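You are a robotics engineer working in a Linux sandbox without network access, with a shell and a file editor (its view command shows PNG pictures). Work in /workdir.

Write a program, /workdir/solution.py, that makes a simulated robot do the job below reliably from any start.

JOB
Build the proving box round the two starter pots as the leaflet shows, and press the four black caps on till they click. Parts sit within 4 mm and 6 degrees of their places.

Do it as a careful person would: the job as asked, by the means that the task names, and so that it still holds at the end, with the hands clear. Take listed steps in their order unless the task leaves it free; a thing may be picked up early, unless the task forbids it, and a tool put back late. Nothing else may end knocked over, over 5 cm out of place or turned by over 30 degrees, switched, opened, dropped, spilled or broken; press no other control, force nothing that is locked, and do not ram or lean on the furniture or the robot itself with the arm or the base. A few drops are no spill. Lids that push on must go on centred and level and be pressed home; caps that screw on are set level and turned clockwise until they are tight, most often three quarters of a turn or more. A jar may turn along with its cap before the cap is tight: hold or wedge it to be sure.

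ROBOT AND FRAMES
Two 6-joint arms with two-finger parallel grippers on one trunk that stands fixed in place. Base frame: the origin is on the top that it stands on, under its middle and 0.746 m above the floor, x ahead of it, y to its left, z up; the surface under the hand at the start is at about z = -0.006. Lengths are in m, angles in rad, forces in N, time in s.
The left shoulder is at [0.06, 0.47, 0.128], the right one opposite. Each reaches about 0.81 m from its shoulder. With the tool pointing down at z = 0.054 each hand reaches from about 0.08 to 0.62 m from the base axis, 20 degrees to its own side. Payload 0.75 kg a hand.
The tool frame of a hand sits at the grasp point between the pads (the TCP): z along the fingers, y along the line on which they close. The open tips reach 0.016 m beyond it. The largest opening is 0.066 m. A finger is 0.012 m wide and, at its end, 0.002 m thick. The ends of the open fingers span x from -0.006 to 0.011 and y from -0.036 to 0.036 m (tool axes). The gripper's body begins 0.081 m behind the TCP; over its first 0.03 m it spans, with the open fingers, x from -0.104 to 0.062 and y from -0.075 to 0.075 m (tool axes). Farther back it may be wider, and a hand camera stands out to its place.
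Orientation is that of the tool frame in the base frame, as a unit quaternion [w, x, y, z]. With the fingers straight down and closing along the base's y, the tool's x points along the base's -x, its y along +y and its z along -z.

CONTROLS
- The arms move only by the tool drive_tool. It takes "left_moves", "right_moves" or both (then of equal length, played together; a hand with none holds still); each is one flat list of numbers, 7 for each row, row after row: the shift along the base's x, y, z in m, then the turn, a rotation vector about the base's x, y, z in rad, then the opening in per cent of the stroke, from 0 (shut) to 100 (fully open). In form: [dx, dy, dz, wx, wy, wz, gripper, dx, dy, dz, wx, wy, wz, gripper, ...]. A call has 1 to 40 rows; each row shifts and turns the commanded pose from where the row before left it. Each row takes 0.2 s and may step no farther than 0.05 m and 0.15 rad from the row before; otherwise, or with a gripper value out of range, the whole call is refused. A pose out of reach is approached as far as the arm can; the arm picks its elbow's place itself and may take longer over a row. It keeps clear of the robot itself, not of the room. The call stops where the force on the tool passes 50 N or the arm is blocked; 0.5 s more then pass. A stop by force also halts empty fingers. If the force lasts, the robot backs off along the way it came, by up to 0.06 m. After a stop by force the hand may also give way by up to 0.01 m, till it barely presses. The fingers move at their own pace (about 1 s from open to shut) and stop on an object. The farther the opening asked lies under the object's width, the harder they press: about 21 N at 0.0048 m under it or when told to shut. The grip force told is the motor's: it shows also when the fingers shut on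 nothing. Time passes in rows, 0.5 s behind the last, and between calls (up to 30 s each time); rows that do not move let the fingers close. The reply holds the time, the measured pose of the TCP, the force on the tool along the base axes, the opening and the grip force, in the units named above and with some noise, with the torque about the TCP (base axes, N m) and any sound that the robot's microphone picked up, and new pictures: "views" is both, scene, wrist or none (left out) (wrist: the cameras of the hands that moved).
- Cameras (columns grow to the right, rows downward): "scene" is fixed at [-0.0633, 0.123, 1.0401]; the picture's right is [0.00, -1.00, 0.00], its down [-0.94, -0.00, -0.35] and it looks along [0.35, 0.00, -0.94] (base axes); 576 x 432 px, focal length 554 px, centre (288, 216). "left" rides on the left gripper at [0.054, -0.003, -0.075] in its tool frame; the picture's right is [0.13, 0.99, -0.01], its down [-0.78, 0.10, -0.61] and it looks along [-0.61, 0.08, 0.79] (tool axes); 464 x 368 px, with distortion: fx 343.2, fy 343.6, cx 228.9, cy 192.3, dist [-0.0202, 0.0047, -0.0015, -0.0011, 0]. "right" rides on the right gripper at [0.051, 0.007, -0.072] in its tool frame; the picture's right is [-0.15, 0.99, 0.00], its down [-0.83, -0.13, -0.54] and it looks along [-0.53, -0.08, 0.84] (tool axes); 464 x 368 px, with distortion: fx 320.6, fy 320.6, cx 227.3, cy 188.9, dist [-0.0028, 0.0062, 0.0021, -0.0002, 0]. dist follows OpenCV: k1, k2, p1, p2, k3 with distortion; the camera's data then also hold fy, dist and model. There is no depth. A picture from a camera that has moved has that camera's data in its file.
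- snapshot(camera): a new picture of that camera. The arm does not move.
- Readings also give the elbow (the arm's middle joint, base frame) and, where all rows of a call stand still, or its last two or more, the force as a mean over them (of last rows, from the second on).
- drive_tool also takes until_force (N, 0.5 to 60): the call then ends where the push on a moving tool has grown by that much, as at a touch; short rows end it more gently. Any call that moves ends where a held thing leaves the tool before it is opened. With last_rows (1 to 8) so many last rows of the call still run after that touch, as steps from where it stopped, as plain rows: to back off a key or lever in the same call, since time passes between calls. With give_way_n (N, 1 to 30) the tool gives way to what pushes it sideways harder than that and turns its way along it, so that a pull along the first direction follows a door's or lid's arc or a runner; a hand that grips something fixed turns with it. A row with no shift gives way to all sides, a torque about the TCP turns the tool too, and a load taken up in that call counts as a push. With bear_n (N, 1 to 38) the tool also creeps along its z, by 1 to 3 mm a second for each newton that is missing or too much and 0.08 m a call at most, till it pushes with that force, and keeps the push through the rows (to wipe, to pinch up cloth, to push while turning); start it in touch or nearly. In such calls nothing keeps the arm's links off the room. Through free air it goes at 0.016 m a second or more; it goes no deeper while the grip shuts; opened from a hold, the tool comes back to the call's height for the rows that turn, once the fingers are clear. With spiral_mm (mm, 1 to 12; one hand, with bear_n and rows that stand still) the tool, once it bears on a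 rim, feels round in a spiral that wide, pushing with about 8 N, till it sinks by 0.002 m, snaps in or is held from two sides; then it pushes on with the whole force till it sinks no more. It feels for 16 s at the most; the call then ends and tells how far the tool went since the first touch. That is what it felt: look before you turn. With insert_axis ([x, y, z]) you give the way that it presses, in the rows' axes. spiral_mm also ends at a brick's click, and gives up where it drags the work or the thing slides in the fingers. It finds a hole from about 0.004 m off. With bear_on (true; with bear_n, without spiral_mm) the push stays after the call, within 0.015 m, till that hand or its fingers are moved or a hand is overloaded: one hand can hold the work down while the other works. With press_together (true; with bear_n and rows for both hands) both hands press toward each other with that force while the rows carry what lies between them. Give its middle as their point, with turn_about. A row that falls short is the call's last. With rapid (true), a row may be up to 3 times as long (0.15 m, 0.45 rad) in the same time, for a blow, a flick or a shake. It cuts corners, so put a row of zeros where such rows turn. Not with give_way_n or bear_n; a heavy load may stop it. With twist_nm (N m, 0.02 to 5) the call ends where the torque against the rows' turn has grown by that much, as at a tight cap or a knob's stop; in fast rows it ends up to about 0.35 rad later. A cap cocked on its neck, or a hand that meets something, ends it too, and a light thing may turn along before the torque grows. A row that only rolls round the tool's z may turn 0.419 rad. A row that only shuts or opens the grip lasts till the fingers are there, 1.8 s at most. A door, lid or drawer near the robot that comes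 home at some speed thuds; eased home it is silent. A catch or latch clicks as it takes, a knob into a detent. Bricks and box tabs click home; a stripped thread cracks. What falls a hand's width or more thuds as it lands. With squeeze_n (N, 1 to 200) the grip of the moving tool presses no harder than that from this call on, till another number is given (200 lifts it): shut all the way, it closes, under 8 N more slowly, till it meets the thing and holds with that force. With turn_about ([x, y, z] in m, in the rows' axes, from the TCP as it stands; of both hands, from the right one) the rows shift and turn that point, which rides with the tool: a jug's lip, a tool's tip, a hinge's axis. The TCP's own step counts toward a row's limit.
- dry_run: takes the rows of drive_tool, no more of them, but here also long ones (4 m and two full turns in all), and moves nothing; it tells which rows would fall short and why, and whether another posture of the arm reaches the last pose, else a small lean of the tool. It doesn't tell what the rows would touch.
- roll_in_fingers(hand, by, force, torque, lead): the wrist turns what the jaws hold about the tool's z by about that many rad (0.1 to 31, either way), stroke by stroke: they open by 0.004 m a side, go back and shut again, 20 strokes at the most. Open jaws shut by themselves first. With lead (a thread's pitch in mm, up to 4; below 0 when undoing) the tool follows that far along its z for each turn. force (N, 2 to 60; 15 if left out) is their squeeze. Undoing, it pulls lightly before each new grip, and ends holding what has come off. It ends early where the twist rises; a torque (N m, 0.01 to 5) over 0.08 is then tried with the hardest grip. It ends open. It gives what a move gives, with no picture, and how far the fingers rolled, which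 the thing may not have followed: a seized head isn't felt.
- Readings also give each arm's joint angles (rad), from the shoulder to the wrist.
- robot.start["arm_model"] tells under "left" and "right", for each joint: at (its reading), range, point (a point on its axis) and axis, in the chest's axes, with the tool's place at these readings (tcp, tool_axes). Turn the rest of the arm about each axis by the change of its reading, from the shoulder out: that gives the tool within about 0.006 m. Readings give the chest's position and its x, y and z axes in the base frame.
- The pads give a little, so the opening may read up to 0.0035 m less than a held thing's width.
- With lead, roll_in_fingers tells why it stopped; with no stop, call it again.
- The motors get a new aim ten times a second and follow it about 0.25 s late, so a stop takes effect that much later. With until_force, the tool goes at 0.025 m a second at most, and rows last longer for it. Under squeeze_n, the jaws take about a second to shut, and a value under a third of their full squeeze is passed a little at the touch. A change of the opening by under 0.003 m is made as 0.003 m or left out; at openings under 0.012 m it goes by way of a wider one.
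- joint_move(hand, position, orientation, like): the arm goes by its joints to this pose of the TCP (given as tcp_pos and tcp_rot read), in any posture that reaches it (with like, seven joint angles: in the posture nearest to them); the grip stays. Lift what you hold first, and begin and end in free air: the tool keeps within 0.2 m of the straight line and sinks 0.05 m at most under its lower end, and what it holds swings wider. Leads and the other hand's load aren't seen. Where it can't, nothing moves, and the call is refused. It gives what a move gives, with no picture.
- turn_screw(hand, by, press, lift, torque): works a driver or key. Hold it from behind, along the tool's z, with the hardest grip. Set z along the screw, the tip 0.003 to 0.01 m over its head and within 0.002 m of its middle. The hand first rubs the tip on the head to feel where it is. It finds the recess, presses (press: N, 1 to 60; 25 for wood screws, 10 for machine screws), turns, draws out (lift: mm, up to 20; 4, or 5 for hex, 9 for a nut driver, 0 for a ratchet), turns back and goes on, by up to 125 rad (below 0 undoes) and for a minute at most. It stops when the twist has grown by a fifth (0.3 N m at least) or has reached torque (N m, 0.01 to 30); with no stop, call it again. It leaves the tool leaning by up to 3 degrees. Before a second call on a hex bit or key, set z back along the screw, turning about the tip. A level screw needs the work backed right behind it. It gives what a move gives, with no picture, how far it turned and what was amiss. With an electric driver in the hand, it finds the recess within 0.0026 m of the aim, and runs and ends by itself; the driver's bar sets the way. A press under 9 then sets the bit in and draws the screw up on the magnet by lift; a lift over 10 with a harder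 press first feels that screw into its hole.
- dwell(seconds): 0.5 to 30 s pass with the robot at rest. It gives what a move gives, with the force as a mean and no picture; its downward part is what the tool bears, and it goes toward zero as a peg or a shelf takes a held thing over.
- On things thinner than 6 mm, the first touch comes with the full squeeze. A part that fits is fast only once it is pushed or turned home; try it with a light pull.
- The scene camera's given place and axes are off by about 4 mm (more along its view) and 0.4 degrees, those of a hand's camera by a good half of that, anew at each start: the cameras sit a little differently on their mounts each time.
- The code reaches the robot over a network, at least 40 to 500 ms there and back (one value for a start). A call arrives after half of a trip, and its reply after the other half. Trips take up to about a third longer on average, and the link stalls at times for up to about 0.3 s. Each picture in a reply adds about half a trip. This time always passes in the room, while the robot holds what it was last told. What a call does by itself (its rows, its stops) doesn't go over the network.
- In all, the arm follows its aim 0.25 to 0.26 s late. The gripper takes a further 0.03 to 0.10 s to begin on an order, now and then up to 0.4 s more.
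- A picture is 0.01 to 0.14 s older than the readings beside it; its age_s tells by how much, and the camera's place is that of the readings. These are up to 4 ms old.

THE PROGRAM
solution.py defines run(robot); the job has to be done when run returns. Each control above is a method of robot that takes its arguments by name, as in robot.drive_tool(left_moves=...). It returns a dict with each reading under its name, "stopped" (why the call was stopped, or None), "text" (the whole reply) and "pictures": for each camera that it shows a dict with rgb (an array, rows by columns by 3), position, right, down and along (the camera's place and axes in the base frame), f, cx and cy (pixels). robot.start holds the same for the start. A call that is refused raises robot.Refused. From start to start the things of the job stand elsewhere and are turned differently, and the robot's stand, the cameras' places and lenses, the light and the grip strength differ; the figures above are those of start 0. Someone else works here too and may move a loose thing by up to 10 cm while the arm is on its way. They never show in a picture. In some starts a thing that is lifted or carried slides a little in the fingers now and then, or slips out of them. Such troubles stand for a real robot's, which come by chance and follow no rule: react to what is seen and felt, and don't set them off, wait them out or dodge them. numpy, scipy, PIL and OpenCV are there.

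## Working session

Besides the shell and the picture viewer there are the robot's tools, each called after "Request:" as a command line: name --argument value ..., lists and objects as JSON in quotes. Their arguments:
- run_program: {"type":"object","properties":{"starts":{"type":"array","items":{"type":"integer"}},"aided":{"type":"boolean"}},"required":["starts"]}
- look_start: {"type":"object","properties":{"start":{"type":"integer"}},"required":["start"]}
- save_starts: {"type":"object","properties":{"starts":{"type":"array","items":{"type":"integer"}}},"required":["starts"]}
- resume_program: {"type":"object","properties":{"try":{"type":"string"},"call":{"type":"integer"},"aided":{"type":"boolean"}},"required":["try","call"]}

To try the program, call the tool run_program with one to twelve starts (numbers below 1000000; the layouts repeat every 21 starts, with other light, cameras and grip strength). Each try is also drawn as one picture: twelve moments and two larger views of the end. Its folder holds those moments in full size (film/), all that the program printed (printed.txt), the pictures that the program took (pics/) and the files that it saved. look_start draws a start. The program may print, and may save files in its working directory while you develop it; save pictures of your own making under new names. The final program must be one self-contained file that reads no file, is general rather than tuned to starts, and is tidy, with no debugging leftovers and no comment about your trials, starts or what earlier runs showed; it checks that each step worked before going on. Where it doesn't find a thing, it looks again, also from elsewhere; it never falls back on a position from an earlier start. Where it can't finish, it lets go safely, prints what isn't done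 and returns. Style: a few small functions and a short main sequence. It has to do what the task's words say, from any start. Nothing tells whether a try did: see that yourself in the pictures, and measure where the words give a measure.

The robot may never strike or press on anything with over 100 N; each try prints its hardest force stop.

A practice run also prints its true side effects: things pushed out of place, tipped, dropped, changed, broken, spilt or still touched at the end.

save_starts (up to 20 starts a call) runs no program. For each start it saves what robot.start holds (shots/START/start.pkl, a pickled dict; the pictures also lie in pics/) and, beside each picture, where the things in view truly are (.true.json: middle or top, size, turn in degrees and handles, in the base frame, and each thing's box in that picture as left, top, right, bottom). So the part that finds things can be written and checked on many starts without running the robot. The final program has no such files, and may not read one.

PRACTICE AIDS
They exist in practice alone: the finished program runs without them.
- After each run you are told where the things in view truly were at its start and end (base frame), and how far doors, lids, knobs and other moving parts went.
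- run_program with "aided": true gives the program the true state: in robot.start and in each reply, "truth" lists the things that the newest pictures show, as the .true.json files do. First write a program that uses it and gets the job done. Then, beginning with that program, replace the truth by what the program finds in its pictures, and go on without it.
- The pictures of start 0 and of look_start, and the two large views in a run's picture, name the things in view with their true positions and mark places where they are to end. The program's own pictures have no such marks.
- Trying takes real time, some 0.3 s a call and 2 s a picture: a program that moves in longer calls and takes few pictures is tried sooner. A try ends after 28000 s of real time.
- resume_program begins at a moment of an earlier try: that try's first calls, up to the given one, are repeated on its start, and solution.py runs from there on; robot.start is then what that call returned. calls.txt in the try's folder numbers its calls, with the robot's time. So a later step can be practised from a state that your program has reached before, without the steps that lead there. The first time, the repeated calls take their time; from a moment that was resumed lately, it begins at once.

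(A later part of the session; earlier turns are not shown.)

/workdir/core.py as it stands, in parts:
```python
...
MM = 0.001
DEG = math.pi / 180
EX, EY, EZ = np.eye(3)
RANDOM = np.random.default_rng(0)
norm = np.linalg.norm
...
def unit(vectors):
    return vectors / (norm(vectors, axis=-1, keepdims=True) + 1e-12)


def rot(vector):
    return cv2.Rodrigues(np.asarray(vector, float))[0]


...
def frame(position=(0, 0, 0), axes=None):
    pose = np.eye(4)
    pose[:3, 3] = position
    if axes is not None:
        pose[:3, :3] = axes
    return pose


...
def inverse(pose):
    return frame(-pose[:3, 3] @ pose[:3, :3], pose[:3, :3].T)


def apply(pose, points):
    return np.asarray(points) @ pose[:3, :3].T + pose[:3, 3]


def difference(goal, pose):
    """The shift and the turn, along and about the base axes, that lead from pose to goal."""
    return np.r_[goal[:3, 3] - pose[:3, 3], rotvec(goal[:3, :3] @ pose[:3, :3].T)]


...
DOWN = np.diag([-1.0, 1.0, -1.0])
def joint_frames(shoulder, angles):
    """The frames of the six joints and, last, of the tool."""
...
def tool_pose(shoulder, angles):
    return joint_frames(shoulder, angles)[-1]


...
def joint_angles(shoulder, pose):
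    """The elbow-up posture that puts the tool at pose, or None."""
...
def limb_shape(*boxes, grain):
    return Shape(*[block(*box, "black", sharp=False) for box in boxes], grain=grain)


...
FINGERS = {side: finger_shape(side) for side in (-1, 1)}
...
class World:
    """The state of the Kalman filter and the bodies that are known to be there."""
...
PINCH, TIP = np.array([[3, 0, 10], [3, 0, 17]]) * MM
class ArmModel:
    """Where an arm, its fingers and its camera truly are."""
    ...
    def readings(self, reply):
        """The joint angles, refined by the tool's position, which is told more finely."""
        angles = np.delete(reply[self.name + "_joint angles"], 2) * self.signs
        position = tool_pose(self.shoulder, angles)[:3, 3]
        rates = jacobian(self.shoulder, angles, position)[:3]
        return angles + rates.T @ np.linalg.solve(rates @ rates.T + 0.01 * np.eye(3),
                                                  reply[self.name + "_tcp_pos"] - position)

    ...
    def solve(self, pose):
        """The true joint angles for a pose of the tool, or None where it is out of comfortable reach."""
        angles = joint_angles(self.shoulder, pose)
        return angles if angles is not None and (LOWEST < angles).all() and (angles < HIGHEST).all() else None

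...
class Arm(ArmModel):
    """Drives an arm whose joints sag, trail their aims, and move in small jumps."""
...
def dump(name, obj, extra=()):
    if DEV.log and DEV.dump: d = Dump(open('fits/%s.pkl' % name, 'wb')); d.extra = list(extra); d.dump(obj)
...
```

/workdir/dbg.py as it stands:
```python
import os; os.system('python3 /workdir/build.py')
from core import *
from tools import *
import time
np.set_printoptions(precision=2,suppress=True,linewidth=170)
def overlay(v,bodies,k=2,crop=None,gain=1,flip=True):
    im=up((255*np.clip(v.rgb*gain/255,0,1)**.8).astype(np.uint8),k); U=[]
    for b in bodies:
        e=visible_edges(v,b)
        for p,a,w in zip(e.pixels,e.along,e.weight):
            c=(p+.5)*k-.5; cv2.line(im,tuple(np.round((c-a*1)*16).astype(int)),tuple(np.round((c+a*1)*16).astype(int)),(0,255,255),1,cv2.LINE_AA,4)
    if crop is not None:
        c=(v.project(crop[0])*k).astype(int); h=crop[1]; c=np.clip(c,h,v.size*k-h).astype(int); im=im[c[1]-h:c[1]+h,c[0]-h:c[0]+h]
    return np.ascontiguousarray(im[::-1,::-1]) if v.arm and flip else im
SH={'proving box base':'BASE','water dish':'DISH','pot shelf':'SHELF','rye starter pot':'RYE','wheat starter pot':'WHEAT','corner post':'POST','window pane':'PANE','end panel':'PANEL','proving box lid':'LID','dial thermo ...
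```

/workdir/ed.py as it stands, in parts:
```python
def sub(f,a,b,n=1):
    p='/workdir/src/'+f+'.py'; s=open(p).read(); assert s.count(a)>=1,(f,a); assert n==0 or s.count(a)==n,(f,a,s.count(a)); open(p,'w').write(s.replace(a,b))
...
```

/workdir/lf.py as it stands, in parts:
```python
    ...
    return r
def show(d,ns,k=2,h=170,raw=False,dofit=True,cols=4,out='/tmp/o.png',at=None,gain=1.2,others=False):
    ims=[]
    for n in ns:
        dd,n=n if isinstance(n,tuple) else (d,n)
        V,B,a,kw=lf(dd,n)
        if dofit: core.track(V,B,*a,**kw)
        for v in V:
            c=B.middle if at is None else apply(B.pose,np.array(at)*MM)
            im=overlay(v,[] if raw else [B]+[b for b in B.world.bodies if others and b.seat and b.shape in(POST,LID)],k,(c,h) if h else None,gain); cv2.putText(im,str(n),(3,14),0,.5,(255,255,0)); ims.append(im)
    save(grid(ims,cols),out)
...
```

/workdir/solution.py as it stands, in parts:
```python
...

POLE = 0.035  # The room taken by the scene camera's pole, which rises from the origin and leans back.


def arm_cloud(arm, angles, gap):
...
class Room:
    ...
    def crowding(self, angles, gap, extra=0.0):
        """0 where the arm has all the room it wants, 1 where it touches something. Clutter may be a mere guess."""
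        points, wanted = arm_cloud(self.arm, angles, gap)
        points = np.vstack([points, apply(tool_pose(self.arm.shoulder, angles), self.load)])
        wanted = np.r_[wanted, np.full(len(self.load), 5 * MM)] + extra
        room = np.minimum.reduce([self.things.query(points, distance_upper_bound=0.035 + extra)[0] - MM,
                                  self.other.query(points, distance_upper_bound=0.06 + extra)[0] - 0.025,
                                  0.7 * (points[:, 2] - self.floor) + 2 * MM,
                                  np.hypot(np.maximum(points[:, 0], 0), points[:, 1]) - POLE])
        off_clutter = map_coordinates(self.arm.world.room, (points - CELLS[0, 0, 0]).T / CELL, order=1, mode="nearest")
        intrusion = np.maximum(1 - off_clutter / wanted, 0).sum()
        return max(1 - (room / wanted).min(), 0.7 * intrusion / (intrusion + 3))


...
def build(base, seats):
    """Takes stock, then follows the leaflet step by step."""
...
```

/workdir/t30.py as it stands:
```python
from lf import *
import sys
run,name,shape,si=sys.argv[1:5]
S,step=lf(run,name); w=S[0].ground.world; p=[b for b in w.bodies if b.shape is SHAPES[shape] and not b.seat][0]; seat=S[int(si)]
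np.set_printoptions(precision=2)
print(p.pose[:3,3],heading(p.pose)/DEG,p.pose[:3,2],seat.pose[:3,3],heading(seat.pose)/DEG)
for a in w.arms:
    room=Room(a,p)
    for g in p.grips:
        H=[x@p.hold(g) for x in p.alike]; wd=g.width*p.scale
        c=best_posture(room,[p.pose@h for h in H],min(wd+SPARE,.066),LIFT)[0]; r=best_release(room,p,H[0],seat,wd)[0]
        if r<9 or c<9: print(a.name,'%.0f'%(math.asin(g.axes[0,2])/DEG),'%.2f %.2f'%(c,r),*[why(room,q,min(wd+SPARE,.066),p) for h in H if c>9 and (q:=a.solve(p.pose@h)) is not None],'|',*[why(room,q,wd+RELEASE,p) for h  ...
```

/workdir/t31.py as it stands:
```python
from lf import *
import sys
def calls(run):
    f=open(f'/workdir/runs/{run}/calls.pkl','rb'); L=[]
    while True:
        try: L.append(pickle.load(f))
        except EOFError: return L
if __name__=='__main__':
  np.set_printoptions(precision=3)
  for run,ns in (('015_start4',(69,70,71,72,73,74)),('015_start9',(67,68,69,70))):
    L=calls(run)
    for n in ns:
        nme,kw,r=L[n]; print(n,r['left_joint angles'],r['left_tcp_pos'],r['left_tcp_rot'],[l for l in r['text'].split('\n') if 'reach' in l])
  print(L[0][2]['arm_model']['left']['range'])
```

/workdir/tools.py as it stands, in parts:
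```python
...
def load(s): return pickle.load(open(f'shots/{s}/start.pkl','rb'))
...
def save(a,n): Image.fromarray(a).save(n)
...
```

```bash
cd /workdir && cat > t33.py <<'E'
from t31 import *
np.set_printoptions(precision=1)
def ana(run,end,n=15,step=2):
    L=calls(run); name=[k for k in L[end][1] if k.endswith('moves')][0][:-6]
    w=World(); a=ArmModel(w,name,L[0][2])
    q0=a.readings(L[end-n][2]); T0=tool_pose(a.shoulder,q0); t0=apply(T0,TIP); R=rot(EZ*q0[0])
    print(run,end,name,'r %.2f'%norm((t0-a.shoulder)[:2]),'toolz',(T0[:3,2]@R).round(2).tolist(),'toolx',(T0[:3,0]@R).round(2).tolist(),'q',q0.round(2).tolist())
    for k in list(range(end-n,end,step))+[end]:
        r=L[k][2]; q=a.readings(r); T=tool_pose(a.shoulder,q)
        print('  ',np.array(r[name+'_ft_force'])@R,(apply(T,TIP)-t0)@R/MM,(q-q0)*1000,(np.array(r[name+'_torque'])@R).round(2).tolist())
if __name__=='__main__':
  ana('015_start6',865); ana('015_start6',956); ana('015_start6',906,11); ana('015_start8',956); ana('015_start8',979,12)
E
python3 t33.py
```

```text
015_start6 865 left r 0.53 toolz [0.35, 0.21, -0.91] toolx [-0.85, -0.34, -0.4] q [-0.98, 0.33, 1.39, 0.24, 1.07, -0.48]
   [-7.2  0.2  2.8] [0. 0. 0.] [0. 0. 0. 0. 0. 0.] [-0.12, -0.05, 0.01]
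   [-5.9  0.1  3.5] [-1.8 -0.1 -0.4] [ 0.1 -0.3 -0.3 -2.   8.9  0. ] [-0.06, -0.08, 0.04]
   [-5.7 -0.2  9. ] [-2.1 -0.1 -0.7] [-0.1  1.7 -3.3 -2.1 14.2  2. ] [-0.03, -0.13, 0.05]
   [-7.3 -0.5 16.4] [-1.6 -0.5 -0.8] [ 0.4  4.1 -7.6 -5.8 16.9  9. ] [-0.09, -0.0, 0.05]
   [-10.4   0.7  22.2] [-1.8  0.1 -0.8] [ -1.2   6.8 -11.9   0.9  24.1   3. ] [-0.24, -0.08, -0.11]
   [-13.9  -0.6  28.2] [-1.6  0.1 -0.8] [ -1.3  12.  -21.4  -0.1  34.7   3. ] [-0.2, -0.02, -0.03]
   [-11.3  -1.5  34.6] [-1.7  0.4 -0.9] [ -1.3  17.3 -30.6  -0.   46.4   3. ] [-0.14, -0.07, 0.0]
   [-19.   -0.1  39.1] [-2.   0.4 -1. ] [ -1.1  20.8 -37.2  -2.   56.    3. ] [-0.41, -0.12, 0.03]
   [10.6 -0.3  3.3] [-0.1 -0.1 -0.2] [ -1.   22.6 -41.7  -4.   52.    3. ] [0.05, 0.04, 0.04]
015_start6 956 right r 0.51 toolz [0.24, 0.04, -0.97] toolx [-0.94, -0.22, -0.24] q [0.81, 0.36, 1.32, 0.04, 1.22, -0.24]
   [-3.6 -0.1  3.4] [0. 0. 0.] [0. 0. 0. 0. 0. 0.] [0.05, 0.12, 0.01]
   [0.8 0.1 6.4] [-0.4 -0.1 -0.4] [-0.1  0.5  0.1 -0.   1.9  0. ] [-0.01, -0.03, -0.04]
   [-3.2  0.3 10.2] [-1.7  0.  -0.8] [ 0.  -1.2  3.6  0.   4.   0. ] [-0.06, 0.03, -0.09]
   [-1.8 -0.3 18.2] [-1.7 -0.3 -1. ] [-1.5  2.2 -1.7  2.2 10.1  0. ] [-0.01, 0.17, -0.04]
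   [-8.8  0.2 21.9] [-2.  -1.  -1.2] [ -2.2   9.5 -14.2  -0.   26.5   0. ] [0.11, -0.07, 0.04]
   [-10.9  -0.5  27.7] [-2.1 -1.3 -1.2] [ -1.9  11.7 -18.   -2.   31.6   4. ] [0.11, 0.08, 0.06]
   [-12.7  -0.6  32.4] [-1.8 -1.3 -1.2] [ -1.9  17.6 -28.1  -2.   42.1   4. ] [0.08, 0.05, -0.05]
   [-12.1  -2.   39.9] [-1.8 -1.3 -1.3] [ -2.1  19.5 -31.1  -2.   45.5   4. ] [0.06, 0.29, 0.02]
   [ 9.8 -0.3  5.5] [-0.2 -0.5 -0.2] [  0.3  21.3 -37.1  -3.9  44.7  11. ] [0.04, 0.12, 0.02]
015_start6 906 left r 0.48 toolz [-0.0, 0.06, -1.0] toolx [-1.0, 0.0, 0.0] q [-1.07, 0.44, 1.18, 0.06, 1.53, 0.0]
   [-6.4 -0.4  1.2] [0. 0. 0.] [0. 0. 0. 0. 0. 0.] [-0.09, -0.04, 0.0]
   [ 2.6 -0.4  3.7] [ 0.2 -0.6 -0. ] [ 0.1 -0.3  0.4 -3.  -1.5 -0. ] [0.07, 0.1, 0.08]
   [ 5.  -0.4 13.1] [ 0.4 -0.5 -0.3] [ 0.3 -0.1  1.  -2.9 -3.1 -0. ] [-0.0, 0.04, 0.08]
   [-2.8  0.4 15.8] [-0.6 -0.3 -0.2] [-0.1 -3.4  6.1 -1.1 -3.8  2. ] [-0.09, -0.1, 0.08]
   [-5.7 -1.2 18.4] [-1.1 -0.2 -0.3] [ 0.  -2.7  5.3 -1.  -0.8  2. ] [-0.23, -0.09, 0.03]
   [ 1.  -1.  26.2] [-0.2 -0.2 -1.4] [-0.  -0.8  6.  -1.  -5.7  2. ] [-0.11, 0.03, 0.07]
   [-3.2 -0.6 -1.7] [-0.4 -0.2 -1.4] [ 0.  -0.1  4.9 -1.  -3.3  3. ] [-0.0, -0.11, 0.0]
015_start8 956 right r 0.49 toolz [0.16, 0.01, -0.99] toolx [-0.98, 0.11, -0.16] q [1.14, 0.35, 1.33, 0.01, 1.29, 0.11]
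   [-6.   0.2  3. ] [0. 0. 0.] [0. 0. 0. 0. 0. 0.] [-0.0, 0.15, -0.03]
   [-3.2  0.2  2.7] [-1.   0.1  0.1] [ 0.2 -0.3 -0.2  0.1  5.   0. ] [-0.05, -0.06, 0.0]
   [-6.6 -1.2  8.1] [-2.1  0.1 -0.8] [ 0.2  1.4 -0.6  0.1 10.3  0. ] [0.03, -0.03, 0.02]
   [-8.1  0.1 15.8] [-0.9  0.4 -1.3] [ 0.6  8.3 -9.9  0.2 15.9  0. ] [0.02, 0.08, 0.0]
   [-5.7  0.7 21.9] [-0.9  0.4 -1.4] [ 0.6  8.5 -9.8  0.2 15.9  0. ] [0.03, 0.32, -0.01]
   [-13.9   0.2  26.4] [-0.9  0.8 -1.7] [  0.6  16.6 -22.3   2.3  30.7   0. ] [0.02, 0.17, -0.06]
   [-9.1  0.8 32.5] [-0.7  0.9 -1.7] [ -0.2  19.7 -27.4   4.9  36.1  -3. ] [-0.12, 0.17, -0.1]
   [-3.7  1.3 41.3] [-0.3  0.9 -1.7] [  0.4  20.3 -28.3   3.2  35.1  -3. ] [0.01, 0.52, -0.07]
   [0.6 0.1 1. ] [ 0.7  0.4 -0.1] [ -0.7  18.8 -30.7   3.5  33.3  -2. ] [-0.04, -0.01, 0.05]
015_start8 979 right r 0.38 toolz [0.02, 0.02, -1.0] toolx [-0.99, -0.15, -0.03] q [0.87, 0.07, 1.73, 0.02, 1.32, -0.15]
   [-2.5  0.3  5.1] [0. 0. 0.] [0. 0. 0. 0. 0. 0.] [-0.07, 0.13, -0.04]
   [-1.9  0.7  2.6] [-0.6 -0.  -0.1] [-0.1  0.3 -0.1 -0.   2.8  0. ] [-0.05, -0.02, -0.06]
   [ 1.6  0.  12.2] [-0.  -0.1 -0.3] [-0.3  0.6  0.2 -0.1 -0.1  0. ] [0.06, 0.15, -0.05]
   [ 2.7 -0.4 18.1] [-0.1 -0.1 -0.3] [-0.1  0.5  0.3 -0.1 -0.   0. ] [-0.05, 0.2, -0.02]
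   [-2.6  1.2 22.4] [-0.2  0.  -0.5] [ 0.   0.8  0.6  0.  -0.   0. ] [-0.11, 0.05, -0.04]
   [ 0.1 -0.8 27.5] [ 0.2 -0.  -0.6] [-0.   0.8  0.9 -0.  -1.8  0. ] [-0.0, 0.11, -0.01]
   [ 1.2 -0.5  3.1] [-0.2 -0.2 -1.6] [-0.4  3.9  0.4 -0.2  0.3  0. ] [0.06, 0.0, 0.04]
```

```bash
cd /workdir && cat build.py
cat > src/z_run3.py <<'E'


def run(robot):
    world = World(); out = []
    for name, n in (("left", 330), ("right", 90)):
        arm = Arm(robot, world, name); k = 0
        while k < n:
            az, z = RANDOM.uniform(-1.7, 1.3) * np.sign(arm.shoulder[1]), RANDOM.uniform(0.005, 0.16)
            axes = rot(EZ * RANDOM.uniform(0, 6.3)) @ rot(EY * RANDOM.uniform(-1.1, 1.1)) @ DOWN
            if k % 4 == 0: axes = axes @ rot(EZ * RANDOM.uniform(0, 6.3))
            at = lambda r: frame(arm.shoulder * (1, 1, 0) + rot(EZ * az) @ (r, 0, z), axes)
            q = arm.solve(at(0.33))
            if q is None: continue
            poses = [tool_pose(arm.shoulder, arm.posture.readings + s * (q - arm.posture.readings)) for s in np.linspace(0, 1, 9)] + [at(r) for r in 0.33 - 0.008 * np.arange(1, 33)]
            rows = sum([[*difference(b, a).tolist(), 100] for a, b in zip(poses, poses[1:])], [])
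            k += 1
            try: r = robot.dry_run(**{name + "_moves": rows})
            except robot.Refused as e: out.append((name, poses, 'REFUSED ' + str(e))); continue
            out.append((name, poses, r['text']))
    pickle.dump((robot.start, out), open('probe.pkl', 'wb'))
E
python3 build.py run3 && python3 -c "import solution"
```

```text
import glob,sys,re
src=''.join(open(f).read() for f in sorted(glob.glob('/workdir/src/[a-y]_*.py')))
dev=open('/workdir/src/z_dev.py').read()
import os; open('/tmp/core%d'%os.getpid(),'w').write(src+dev); os.replace('/tmp/core%d'%os.getpid(),'/workdir/core.py')
if len(sys.argv)>1:
    extra={'final':'','dev':dev}.get(sys.argv[1]); extra=dev+open('/workdir/src/z_%s.py'%sys.argv[1]).read() if extra is None else extra
    open('/workdir/solution.py','w').write(src+extra)
    import runpy; assert 'run' in runpy.run_path('/workdir/solution.py'); print('built', sys.argv[1])
built run3
```

Request:
run_program --starts '[4]' --aided true

```text
start 4: the program ran to its end; ended at 46 s after 420 calls; force stops 0; side effects: none; picture: runs/016_start4/film.png
truly, at the start (base frame, m): proving box base middle [0.344, 0.176, 0.012], turned -88.0 degrees; water dish middle [0.217, 0.52, 0.013], turned -87.0 degrees; pot shelf middle [0.321, 0.524, 0.031], turned -88.0 degrees; rye starter pot middle [0.234, 0.366, 0.037], turned -88.0 degrees; wheat starter pot middle [0.327, 0.369, 0.037], turned -88.0 degrees; corner post middle [0.303, -0.006, 0.073], turned -88.0 degrees; corner post middle [0.306, -0.076, 0.073], turned 2.0 degrees; corner post middle [0.308, -0.146, 0.073], turned -88.0 degrees; corner post middle [0.311, -0.216, 0.073], turned -171.0 degrees; window pane middle [0.428, -0.047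, 0.054], turned -95.0 degrees; end panel middle [0.369, -0.023, 0.054], turned -88.0 degrees; window pane middle [0.494, -0.078, 0.054], turned -68.0 degrees; end panel middle [0.374, -0.152, 0.054], turned -88.0 degrees; proving box lid middle [0.436, 0.464, 0.022], turned 92.0 degrees; post cap middle [0.234, -0.008, 0.013], turned -88.0 degrees; post cap middle [0.237, -0.078, 0.013], turned -88.0 degrees
truly, at the end (base frame, m): proving box base middle [0.344, 0.176, 0.012], turned -88.0 degrees; water dish middle [0.217, 0.52, 0.013], turned -87.0 degrees; pot shelf middle [0.321, 0.524, 0.031], turned -88.0 degrees; rye starter pot middle [0.234, 0.366, 0.037], turned -88.0 degrees; wheat starter pot middle [0.327, 0.369, 0.037], turned -88.0 degrees; corner post middle [0.303, -0.006, 0.073], turned -88.0 degrees; corner post middle [0.306, -0.076, 0.073], turned 2.0 degrees; corner post middle [0.308, -0.146, 0.073], turned -88.0 degrees; corner post middle [0.311, -0.216, 0.073], turned -171.0 degrees; window pane middle [0.428, -0.047, 0.054], turned -95.0 degrees; end panel middle [0.369, -0.023, 0.054], turned -88.0 degrees; window pane middle [0.494, -0.078, 0.054], turned -68.0 degrees; end panel middle [0.374, -0.152, 0.054], turned -88.0 degrees; proving box lid middle [0.436, 0.464, 0.022], turned 92.0 degrees; post cap middle [0.234, -0.008, 0.013], turned -88.0 degrees; post cap middle [0.237, -0.078, 0.013], turned -88.0 degrees
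```

```bash
cd /workdir && cat > t34.py <<'E'
from lf import *
import re,collections
start,out=pickle.load(open('runs/016_start4/probe.pkl','rb'))
print(out[1][2][:500])
C=collections.Counter(); D=[]
for name,poses,t in out:
    m=re.search(r'\(row (\d+): ([^;]*);',t)
    C[re.sub(r'[\d.]+','#',m.group(2)) if m else t[:30]]+=1
    if m: D.append((name,poses,int(m.group(1)),m.group(2)))
print(C)
E
python3 t34.py
```

```text
left hand would fall short: row 30, 31, 32, 33, 34, 35, 36, 37, 38, 39, 40 (row 30: the arm would meet the robot's body; short by 0.01 m and 0.0 rad; no clear posture reaches the last pose from here)
Counter({"the arm would meet the robot's body": 374, 'every row is in reach': 42, 'joint # at its end (# is at the shoulder)': 3, "the arm can't take that pose from this posture": 1})
```

```bash
cd /workdir && cat > t34.py <<'E'
from lf import *
import re,collections
from scipy.optimize import least_squares
start,out=pickle.load(open('runs/016_start4/probe.pkl','rb'))
w=World(); A={n:ArmModel(w,n,start) for n in('left','right')}
D=[]
for name,poses,t in out:
    m=re.search(r"\(row (\d+): the arm would meet the robot's body; short by ([\d.]+)",t)
    if m and int(m.group(1))>9:
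        k=int(m.group(1)); a=A[name]; T=poses[k].copy(); T[:3,3]+=unit(poses[k-1][:3,3]-T[:3,3])*min(float(m.group(2)),.008)
        q=joint_angles(a.shoulder,T); D.append((a,T,q))
print(len(D))
G=limb_shape((32, 75, (-112, -66)), (32, 38, (-200, -112)), ((32, 64), 22, (-105, -64)),((-106, -32), 24, (-150, -81)), grain=15)
rows=[]
for a,T,q in D:
    p=np.vstack([G.cloud,*[s.cloud+k*.033*EY for k,s in FINGERS.items()]]); P=apply(T,p)-a.shoulder*(1,1,0)
    d=np.hypot(norm(P[:,:2],axis=1),np.maximum(P[:,2]-.128,0)); i=d.argmin()
    F=joint_frames(a.shoulder,q); U=apply(inverse(F[1])@T,p); du=np.hypot(norm(U[:,:2],axis=1),np.minimum(U[:,2],0)); j=du.argmin()
    rows.append([d[i]/MM,*(p[i]/MM),P[i,2]/MM,math.atan2(P[i,1],P[i,0])/DEG,du[j]/MM,U[j,2]/MM,*(p[j]/MM),q[2]*100,norm((T[:3,3]-a.shoulder)[:2])/MM])
rows=np.array(rows); np.save('/tmp/rows.npy',rows)
np.set_printoptions(precision=0)
print(np.percentile(rows[:,0],[0,5,25,50,75,95,100]),np.percentile(rows[:,6],[0,5,25,50,75,95,100]))
import matplotlib; matplotlib.use('Agg'); import matplotlib.pyplot as plt
f,ax=plt.subplots(1,3,figsize=(13,4))
ax[0].scatter(rows[:,0],rows[:,4],c=rows[:,3],s=8); ax[1].scatter(rows[:,0],rows[:,6],c=rows[:,4],s=8); ax[2].scatter(rows[:,5],rows[:,0],c=rows[:,4],s=8); plt.savefig('/tmp/o.png',dpi=75)
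E
python3 t34.py
```

```text
369
[ 16.  36.  54.  76.  96. 113. 120.] [ 16.  36.  51.  77.  98. 120. 149.]Traceback (most recent call last):
  File "/workdir/t34.py", line 23, in <module>
    import matplotlib; matplotlib.use('Agg'); import matplotlib.pyplot as plt
    ^^^^^^^^^^^^^^^^^
ModuleNotFoundError: No module named 'matplotlib'
```

```bash
cd /workdir && sed -i '/^G=limb/,$d' t34.py && cat >> t34.py <<'E'
np.set_printoptions(precision=0)
def box(P,c,h): q=abs(P-c)-h; return norm(np.maximum(q,0),axis=-1)+np.minimum(q.max(-1),0)
parts={'rail':(32, 75, (-112, -66)),'body':(32, 38, (-200, -112)),'cam':((32, 64), 22, (-105, -64)),'back':((-106, -32), 24, (-150, -81))}
CL={k:limb_shape(v,grain=10).cloud for k,v in parts.items()}; CL['fing']=np.vstack([s.cloud+k*.033*EY for k,s in FINGERS.items()])
if __name__=='__main__':
  R=[]
  for a,T,q in D:
    r=[]
    for k,p in CL.items():
        P=apply(T,p)-a.shoulder*(1,1,0); d=np.hypot(norm(P[:,:2],axis=1),np.maximum(P[:,2]-.128,0)); r.append((d.min()/MM,P[d.argmin(),2]/MM))
    R.append(r)
  R=np.array(R)
  for i,k in enumerate(CL): print(k,np.percentile(R[:,i,0],[0,2,5,25,50,75,95,100]))
  m=R[:,[0,1,2,4],0].min(1); wh=R[:,[0,1,2,4],0].argmin(1)
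  for i,j in enumerate([0,1,2,4]):
    for z0,z1 in((-50,30),(30,70),(70,110),(110,150),(150,300)):
        s=(wh==i)&(R[:,j,1]>z0)&(R[:,j,1]<=z1)
        if s.any(): print(list(CL)[j],z0,s.sum(),np.percentile(m[s],[0,10,50,90,100]))
E
python3 t34.py
```

```text
369
rail [ 32.  40.  46.  71.  89. 107. 143. 178.]
body [ 55.  66.  75. 105. 126. 143. 177. 219.]
cam [ 26.  37.  59.  99. 128. 156. 186. 237.]
back [ 16.  38.  56. 108. 137. 159. 191. 223.]
fing [ 22.  36.  42.  62.  89. 107. 128. 196.]
rail 30 3 [100. 101. 104. 112. 115.]
rail 70 41 [ 86.  92. 102. 112. 120.]
rail 110 70 [ 33.  46.  80. 101. 115.]
rail 150 26 [ 34.  42.  66.  92. 101.]
body 110 2 [71. 72. 76. 79. 80.]
body 150 15 [ 58.  95. 124. 156. 159.]
cam 30 1 [105. 105. 105. 105. 105.]
cam 70 8 [68. 72. 83. 95. 98.]
cam 110 25 [ 33.  36.  60.  86. 117.]
cam 150 18 [ 26.  31.  62.  84. 106.]
fing -50 11 [ 93. 100. 111. 119. 120.]
fing 30 17 [ 96. 101. 112. 118. 119.]
fing 70 34 [ 59.  63.  97. 110. 120.]
fing 110 71 [ 22.  41.  61.  92. 118.]
fing 150 27 [35. 38. 50. 64. 88.]
```

```bash
cd /workdir && cat > t35.py <<'E'
from t34 import *
np.set_printoptions(precision=1)
for keys in (['rail','body','cam','fing'],['rail','body','fing'],['rail','body','cam','fing','back']):
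  p=np.vstack([CL[k] for k in keys]); p=p[ConvexHull(p).vertices] if 0 else p[::2]
  P=np.array([apply(T,p)-a.shoulder*(1,1,0) for a,T,q in D])/MM
  U=np.array([apply(inverse(joint_frames(a.shoulder,q)[1])@T,p) for a,T,q in D])/MM
  W=np.array([apply(inverse(joint_frames(a.shoulder,q)[0])@T,p) for a,T,q in D])/MM
  def cyl(P,x0,r,h): q=np.stack([np.hypot(P[...,0]-x0,P[...,1])-r,P[...,2]-h],-1); return norm(np.maximum(q,0),axis=-1)+np.minimum(q.max(-1),0)
  models={'box':(lambda x:box(P,np.array([0,0,-100]),np.array([x[0],x[1],x[2]+100])).min(1)-x[3],[80,80,70,20]),
   'cyl':(lambda x:cyl(P,x[0],x[1],x[2]).min(1)-x[3],[0,80,70,20])}
  for k,(f,x0) in models.items():
    r=least_squares(f,x0,loss='soft_l1',f_scale=2); print(keys[-2:],k,r.x,np.percentile(f(r.x),[0,2,10,25,50,75,90,98,100]))
E
python3 t35.py
```

```text
369
['cam', 'fing'] box [25.3 20.7 40.  86.2] [-30.2 -24.4 -16.9  -7.9   0.    6.4  19.9  44.   82.4]
['cam', 'fing'] cyl [   2.1  251.2  247.6 -146.4] [-25.8 -17.8 -12.1  -5.8  -0.1   8.6  20.1  42.5  54.2]
['body', 'fing'] box [36.3 27.9 50.8 73.7] [-32.9 -24.5 -15.   -8.6   0.1   4.5  20.4  46.3  84. ]
['body', 'fing'] cyl [  5.9 174.4 177.  -73. ] [-21.4 -18.2 -11.9  -5.7  -0.5   8.4  19.2  40.1  57.7]
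['fing', 'back'] box [  8.4   5.4  26.5 107.2] [-29.9 -24.4 -15.9  -7.9  -0.1   7.1  11.8  27.4  35.4]
['fing', 'back'] cyl [  2.6 -24.2   7.2 142.4] [-29.2 -24.7 -15.4  -8.3   0.    6.8  12.1  22.9  34.1]
```

```bash
cd /workdir && cat > t35.py <<'E'
from t34 import *
print('z   ',np.arange(0,260,15))
for k,p in CL.items():
  P=np.array([apply(T,p)-a.shoulder*(1,1,0) for a,T,q in D]).reshape(-1,3)/MM; r=norm(P[:,:2],axis=1)
  print(k,np.array([int(np.r_[r[abs(P[:,2]-z)<7.5],999].min()) for z in np.arange(0,260,15)]))
np.set_printoptions(precision=1)
# obstacle points in tool frame
O=lambda z:np.array([apply(inverse(T),a.shoulder*(1,1,0)+z*MM*EZ) for a,T,q in D])/MM
O0,O1=O(0),O(1)-O(0)
def f(x):
    C=x[5:].reshape(-1,4); d=[]
    for z,r in ((x[0],0),(x[1],x[2]),(x[3],x[4])):
        o=O0+z*O1; o[:,1]=abs(o[:,1]); d.append((norm(o[:,None]-C[:,:3],axis=2)-C[:,3]-r).min(1))
    return np.min(d,0)
best=None
for t in range(25):
    x0=np.r_[0,60,-30,128,-90,np.array([[3,33,10,120],[0,60,-45,130],[0,50,-95,140],[45,0,-85,130],[-80,0,-110,130],[0,0,-190,160]]).ravel()]; x0=x0+RANDOM.normal(0,15,len(x0))
    r=least_squares(f,x0,loss='soft_l1',f_scale=3,max_nfev=60)
    if best is None or r.cost<best.cost: best=r
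print(best.x[:5],best.x[5:].reshape(-1,4),np.percentile(f(best.x),[0,2,10,25,50,75,90,98,100]))
E
python3 t35.py
```

```text
369
z    [  0  15  30  45  60  75  90 105 120 135 150 165 180 195 210 225 240 255]
rail [132 119 114 105  99  85  80  54  46  32  12  11   4   2   1   1   2   1]
body [999 999 173 168 131 101  86  78  73  66  47  37  30  19   8   3   2   1]
cam [162 158 126 114  82  72  56  41  32  30   8   3   4   4   3   3   5  43]
back [128 109  96  94  88  70  49  45  40  15  12   6   4   4   5   5   5   9]
fing [ 92  96 102 100  96  85  64  55  42  18  17  12   3   1   6   9  60  89]
[  14.9  129.1  -77.8  191.1 -104.7] [[   9.1   15.9    8.1  126.8]
 [   2.6   37.7  -32.5  147.8]
 [   1.2   38.   -93.7  167.6]
 [  38.4   32.3 -116.5  136.8]
 [ -83.3  -13.5 -147.8  162. ]
 [   9.2  -13.  -195.6  142.4]] [-21.5 -16.3  -9.7  -4.6  -0.    4.7   9.   17.4  24.4]
```

```bash
cd /workdir && cat > t35.py <<'E'
from t34 import *
np.set_printoptions(precision=0)
keys=list(CL); p=np.vstack([CL[k] for k in keys]); own=np.concatenate([[i]*len(CL[k]) for i,k in enumerate(keys)])
P=np.float32([apply(T,p)-a.shoulder*(1,1,0) for a,T,q in D])/MM
U=np.float32([apply(inverse(joint_frames(a.shoulder,q)[1])@T,p) for a,T,q in D])/MM
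Rr=norm(P[...,:2],axis=2); az=np.arctan2(P[...,1],P[...,0])/DEG
for z0,z1 in((0,25),(25,50),(50,70),(70,85)):
    print(z0,[int(np.r_[Rr[(P[...,2]>z0)&(P[...,2]<z1)&(abs(az-a)<7.5)&(own!=3)],999].min()) for a in range(-105,91,15)])
def cyl(r,h): a,b=Rr-r,P[...,2]-h; return np.hypot(np.maximum(a,0),np.maximum(b,0))+np.minimum(np.maximum(a,b),0)
def parts(x): return np.array([cyl(x[0],x[1])-x[2],cyl(x[3],x[4])-x[5]])-np.r_[x[6:10],0][own]
f=lambda x:parts(x).min((0,2))
r=least_squares(f,[80,50,25,30,110,20,0,0,0,0],loss='soft_l1',f_scale=3,diff_step=1e-2,x_scale=10); print(r.x,np.percentile(f(r.x),[0,2,10,25,50,75,90,98,100]))
d=parts(r.x).min(0); e=d.min(1)
for k in np.argsort(-e)[:30:2]: i=d[k].argmin(); print('%.0f'%e[k],keys[own[i]],p[i]/MM,P[k,i],D[k][2]*100)
E
python3 t35.py
```

```text
369
0 [118, 101, 102, 92, 114, 119, 112, 111, 119, 114, 103, 101, 102, 115]
25 [113, 111, 100, 108, 101, 113, 108, 107, 105, 111, 113, 103, 102, 103]
50 [108, 102, 96, 94, 80, 82, 99, 97, 100, 108, 98, 96, 99, 97]
70 [94, 85, 76, 83, 69, 70, 70, 72, 73, 86, 81, 86, 94, 93]
[ 117.   78.   -3. -114.   41.  187.   -2.   14.   -9.  -10.] [-22. -14.  -8.  -4.   0.   3.   7.  16.  22.]
22 rail [ 32. -75. -66.] [ 19. -11. 197.] [ 75. -70. 264. -62. 179. 197.]
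20 fing [-21.  44. -38.] [ 34. -23. 179.] [ 105. -117.  262.  -41.  171. -153.]
19 fing [-30.  65. -66.] [ 32. -16. 183.] [ 127. -105.  268.  -58.  165. -136.]
17 rail [ 32. -75. -66.] [ 30.  19. 176.] [223. -89. 270. -72. 171. 205.]
16 fing [ 9. 37. 11.] [ 30. -58. 137.] [-205.  -25.  251.   46.  189. -275.]
15 fing [-30.  75. -66.] [ 10. -23. 188.] [  58.  -92.  266.  -64.  175. -110.]
14 fing [ 8. 33. 17.] [ 48.  61. 101.] [183. -67. 262. -38. 177. 117.]
14 cam [ 64.  22. -77.] [ 24.  10. 172.] [-135. -127.  273.   73.  189. -177.]
11 fing [ 16. -63. -30.] [ 28. -27. 167.] [-119.  -47.  255.   46.  185.   17.]
10 fing [ 16.  63. -30.] [ 42. -41. 136.] [-116.  -35.  256.   49.  174. -265.]
9 cam [ 64. -12. -83.] [ -21. -113.   71.] [-231.  -27.  283.  115.  100. -150.]
9 rail [  32.  -75. -112.] [ 17. -30. 165.] [ 16. -84. 283. -80. 133. 193.]
8 fing [-18. -51. -29.] [98. 73. 71.] [ 72. -17. 253. -16. 107. 225.]
8 fing [-18. -51. -29.] [103.  65.  77.] [ 79.  -0. 246. -39. 131. 276.]
7 back [-106.  -24. -104.] [ 56. -95.  73.] [-118.  -26.  271.   19.   30.  284.]
```

```bash
cd /workdir && cat > t35.py <<'E'
from t34 import *
np.set_printoptions(precision=0)
D=[d for d in D if d[2][1]>-.8 and d[1][2,3]<.1]; print(len(D),np.percentile([d[2][2]*100 for d in D],[0,10,50,90,100]))
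keys=list(CL); p=np.vstack([CL[k] for k in keys]); own=np.concatenate([[i]*len(CL[k]) for i,k in enumerate(keys)])
P=np.array([apply(T,p)-a.shoulder*(1,1,0) for a,T,q in D])/MM
Rr=norm(P[...,:2],axis=2)
def cyl(r,h): a,b=Rr-r,P[...,2]-h; return np.hypot(np.maximum(a,0),np.maximum(b,0))+np.minimum(np.maximum(a,b),0)
for parts,x0 in ((lambda x:cyl(x[0],x[1])-x[2]-np.r_[x[3:7],0][own],[80,50,25,1,1,1,1]),(lambda x:cyl(x[0],x[1])-x[2],[80,50,25]),(lambda x:box(P,np.array([0,0,-100]),np.array([x[0],x[1],x[2]+100]))-x[3]-np.r_[x[4:8],0][own],[70,70,50,25,1,1,1,1])):
  f=lambda x:parts(x).min(1)
  r=least_squares(f,x0,loss='soft_l1',f_scale=3); print(r.x,np.percentile(f(r.x),[0,2,10,25,50,75,90,98,100]))
E
python3 t35.py
```

```text
369
240 [224. 244. 262. 279. 300.]
[134.  96. -20.  -8. -30.  -7.  -5.] [-21. -14.  -8.  -4.   0.   4.   6.   9.  21.]
[182. 146. -69.] [-19. -13.  -8.  -4.   0.   4.   7.  10.  20.]
[ 42.  35.  47.  66.  -4. -50. -17.  -6.] [-27. -21. -10.  -5.  -0.   4.   8.  15.  25.]
```

```bash
cd /workdir
cat ed.py; cat > e1.py <<'E'
from ed import *
sub('f_plan','''POLE = 0.035  # The room taken by the scene camera's pole, which rises from the origin and leans back.
''','''POLE = 0.035  # The room taken by the scene camera's pole, which rises from the origin and leans back.
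FOOT = (0.11, 0.075)  # The radius and the height of the room that an arm keeps clear round its own foot.
''')
sub('f_plan','''                                  0.7 * (points[:, 2] - self.floor) + 2 * MM,
''','''                                  0.7 * (points[:, 2] - self.floor) + 2 * MM,
                                  0.7 * (np.c_[norm((points - self.arm.shoulder)[:, :2], axis=1), points[:, 2]] - FOOT).max(1),
''')
E
python3 e1.py; for s in 4 9; do f=$(ls runs/015_start$s/fits | grep fill | sort -V | head -1); python3 t30.py 015_start$s ${f%.pkl} DISH 0 | grep -v ^right; done
```

```text
def sub(f,a,b,n=1):
    p='/workdir/src/'+f+'.py'; s=open(p).read(); assert s.count(a)>=1,(f,a); assert n==0 or s.count(a)==n,(f,a,s.count(a)); open(p,'w').write(s.replace(a,b))
def fn(f,name,new,indent=''):
    "replace a def/class block"
    import re
    p='/workdir/src/'+f+'.py'; L=open(p).read().split('\n')
    i=[k for k,l in enumerate(L) if re.match(indent+r'(def|class) '+name+r'\b',l)]; assert len(i)==1,(name,i); i=i[0]; j=i+1
    while j<len(L) and (not L[j].strip() or L[j].startswith(indent+' ')): j+=1
    while not L[j-1].strip(): j-=1
    while L[i-1].startswith(indent+'@'): i-=1
    if not new:
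        while i and not L[i-1].strip(): i-=1
    open(p,'w').write('\n'.join(L[:i]+(new.strip('\n').split('\n') if new else [])+L[j:]))
[0.22 0.52 0.  ] 92.81174506262347 [-0.05  0.02  1.  ] [0.35 0.18 0.02] -88.08658461909205
left 52 1.40 0.65 |
left 45 1.21 0.48 |
left 38 inf 0.36 -1.27 SHELF [22, 69, -38] |
left 30 inf 0.22 -1.92 SHELF [16, 63, -30] |
left 22 inf 0.11 -2.26 SHELF [2, 69, -45] |
left 15 inf 0.05 -2.06 SHELF [2, 69, -45] |
left 7 inf 0.02 -1.96 SHELF [7, 66, -38] |
left 0 inf 0.01 |
left -7 inf 0.01 -1.84 SHELF [15, -68, -38] |
left -15 inf 0.04 -1.86 SHELF [15, -68, -38] |
left -22 inf 0.13 -1.86 SHELF [15, -68, -38] |
left -30 inf 0.24 -1.19 floor [-106, 24, -81] |
left -38 inf 0.95 -0.32 floor [-106, 24, -81] |
[0.19 0.55 0.  ] 125.2282325553675 [-0.03  0.    1.  ] [0.33 0.2  0.03] -88.18220177828402
left 52 inf 0.65 0.67 SHELF [21, -75, -60] -0.52 floor [64, -22, -64] |
left 45 inf 0.49 0.49 SHELF [27, -75, -66] -1.37 floor [64, -22, -64] |
left 38 inf 0.35 0.24 SHELF [27, -75, -53] -2.22 floor [64, -22, -64] |
left 30 inf 0.22 -0.43 SHELF [27, -75, -46] -3.05 floor [64, -22, -64] |
left 22 inf 0.11 |
left 15 inf 0.05 |
left 7 inf 0.02 |
left 0 inf 0.01 |
left -7 inf 0.01 |
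left -15 inf 0.04 |
left -22 inf 0.13 |
left -30 inf 0.23 -1.31 floor [-106, 24, -81] 0.55 RYE [-106, -24, -96] |
left -38 inf 0.45 -0.44 floor [-106, 24, -81] 0.91 WHEAT [-106, 24, -127] |
```

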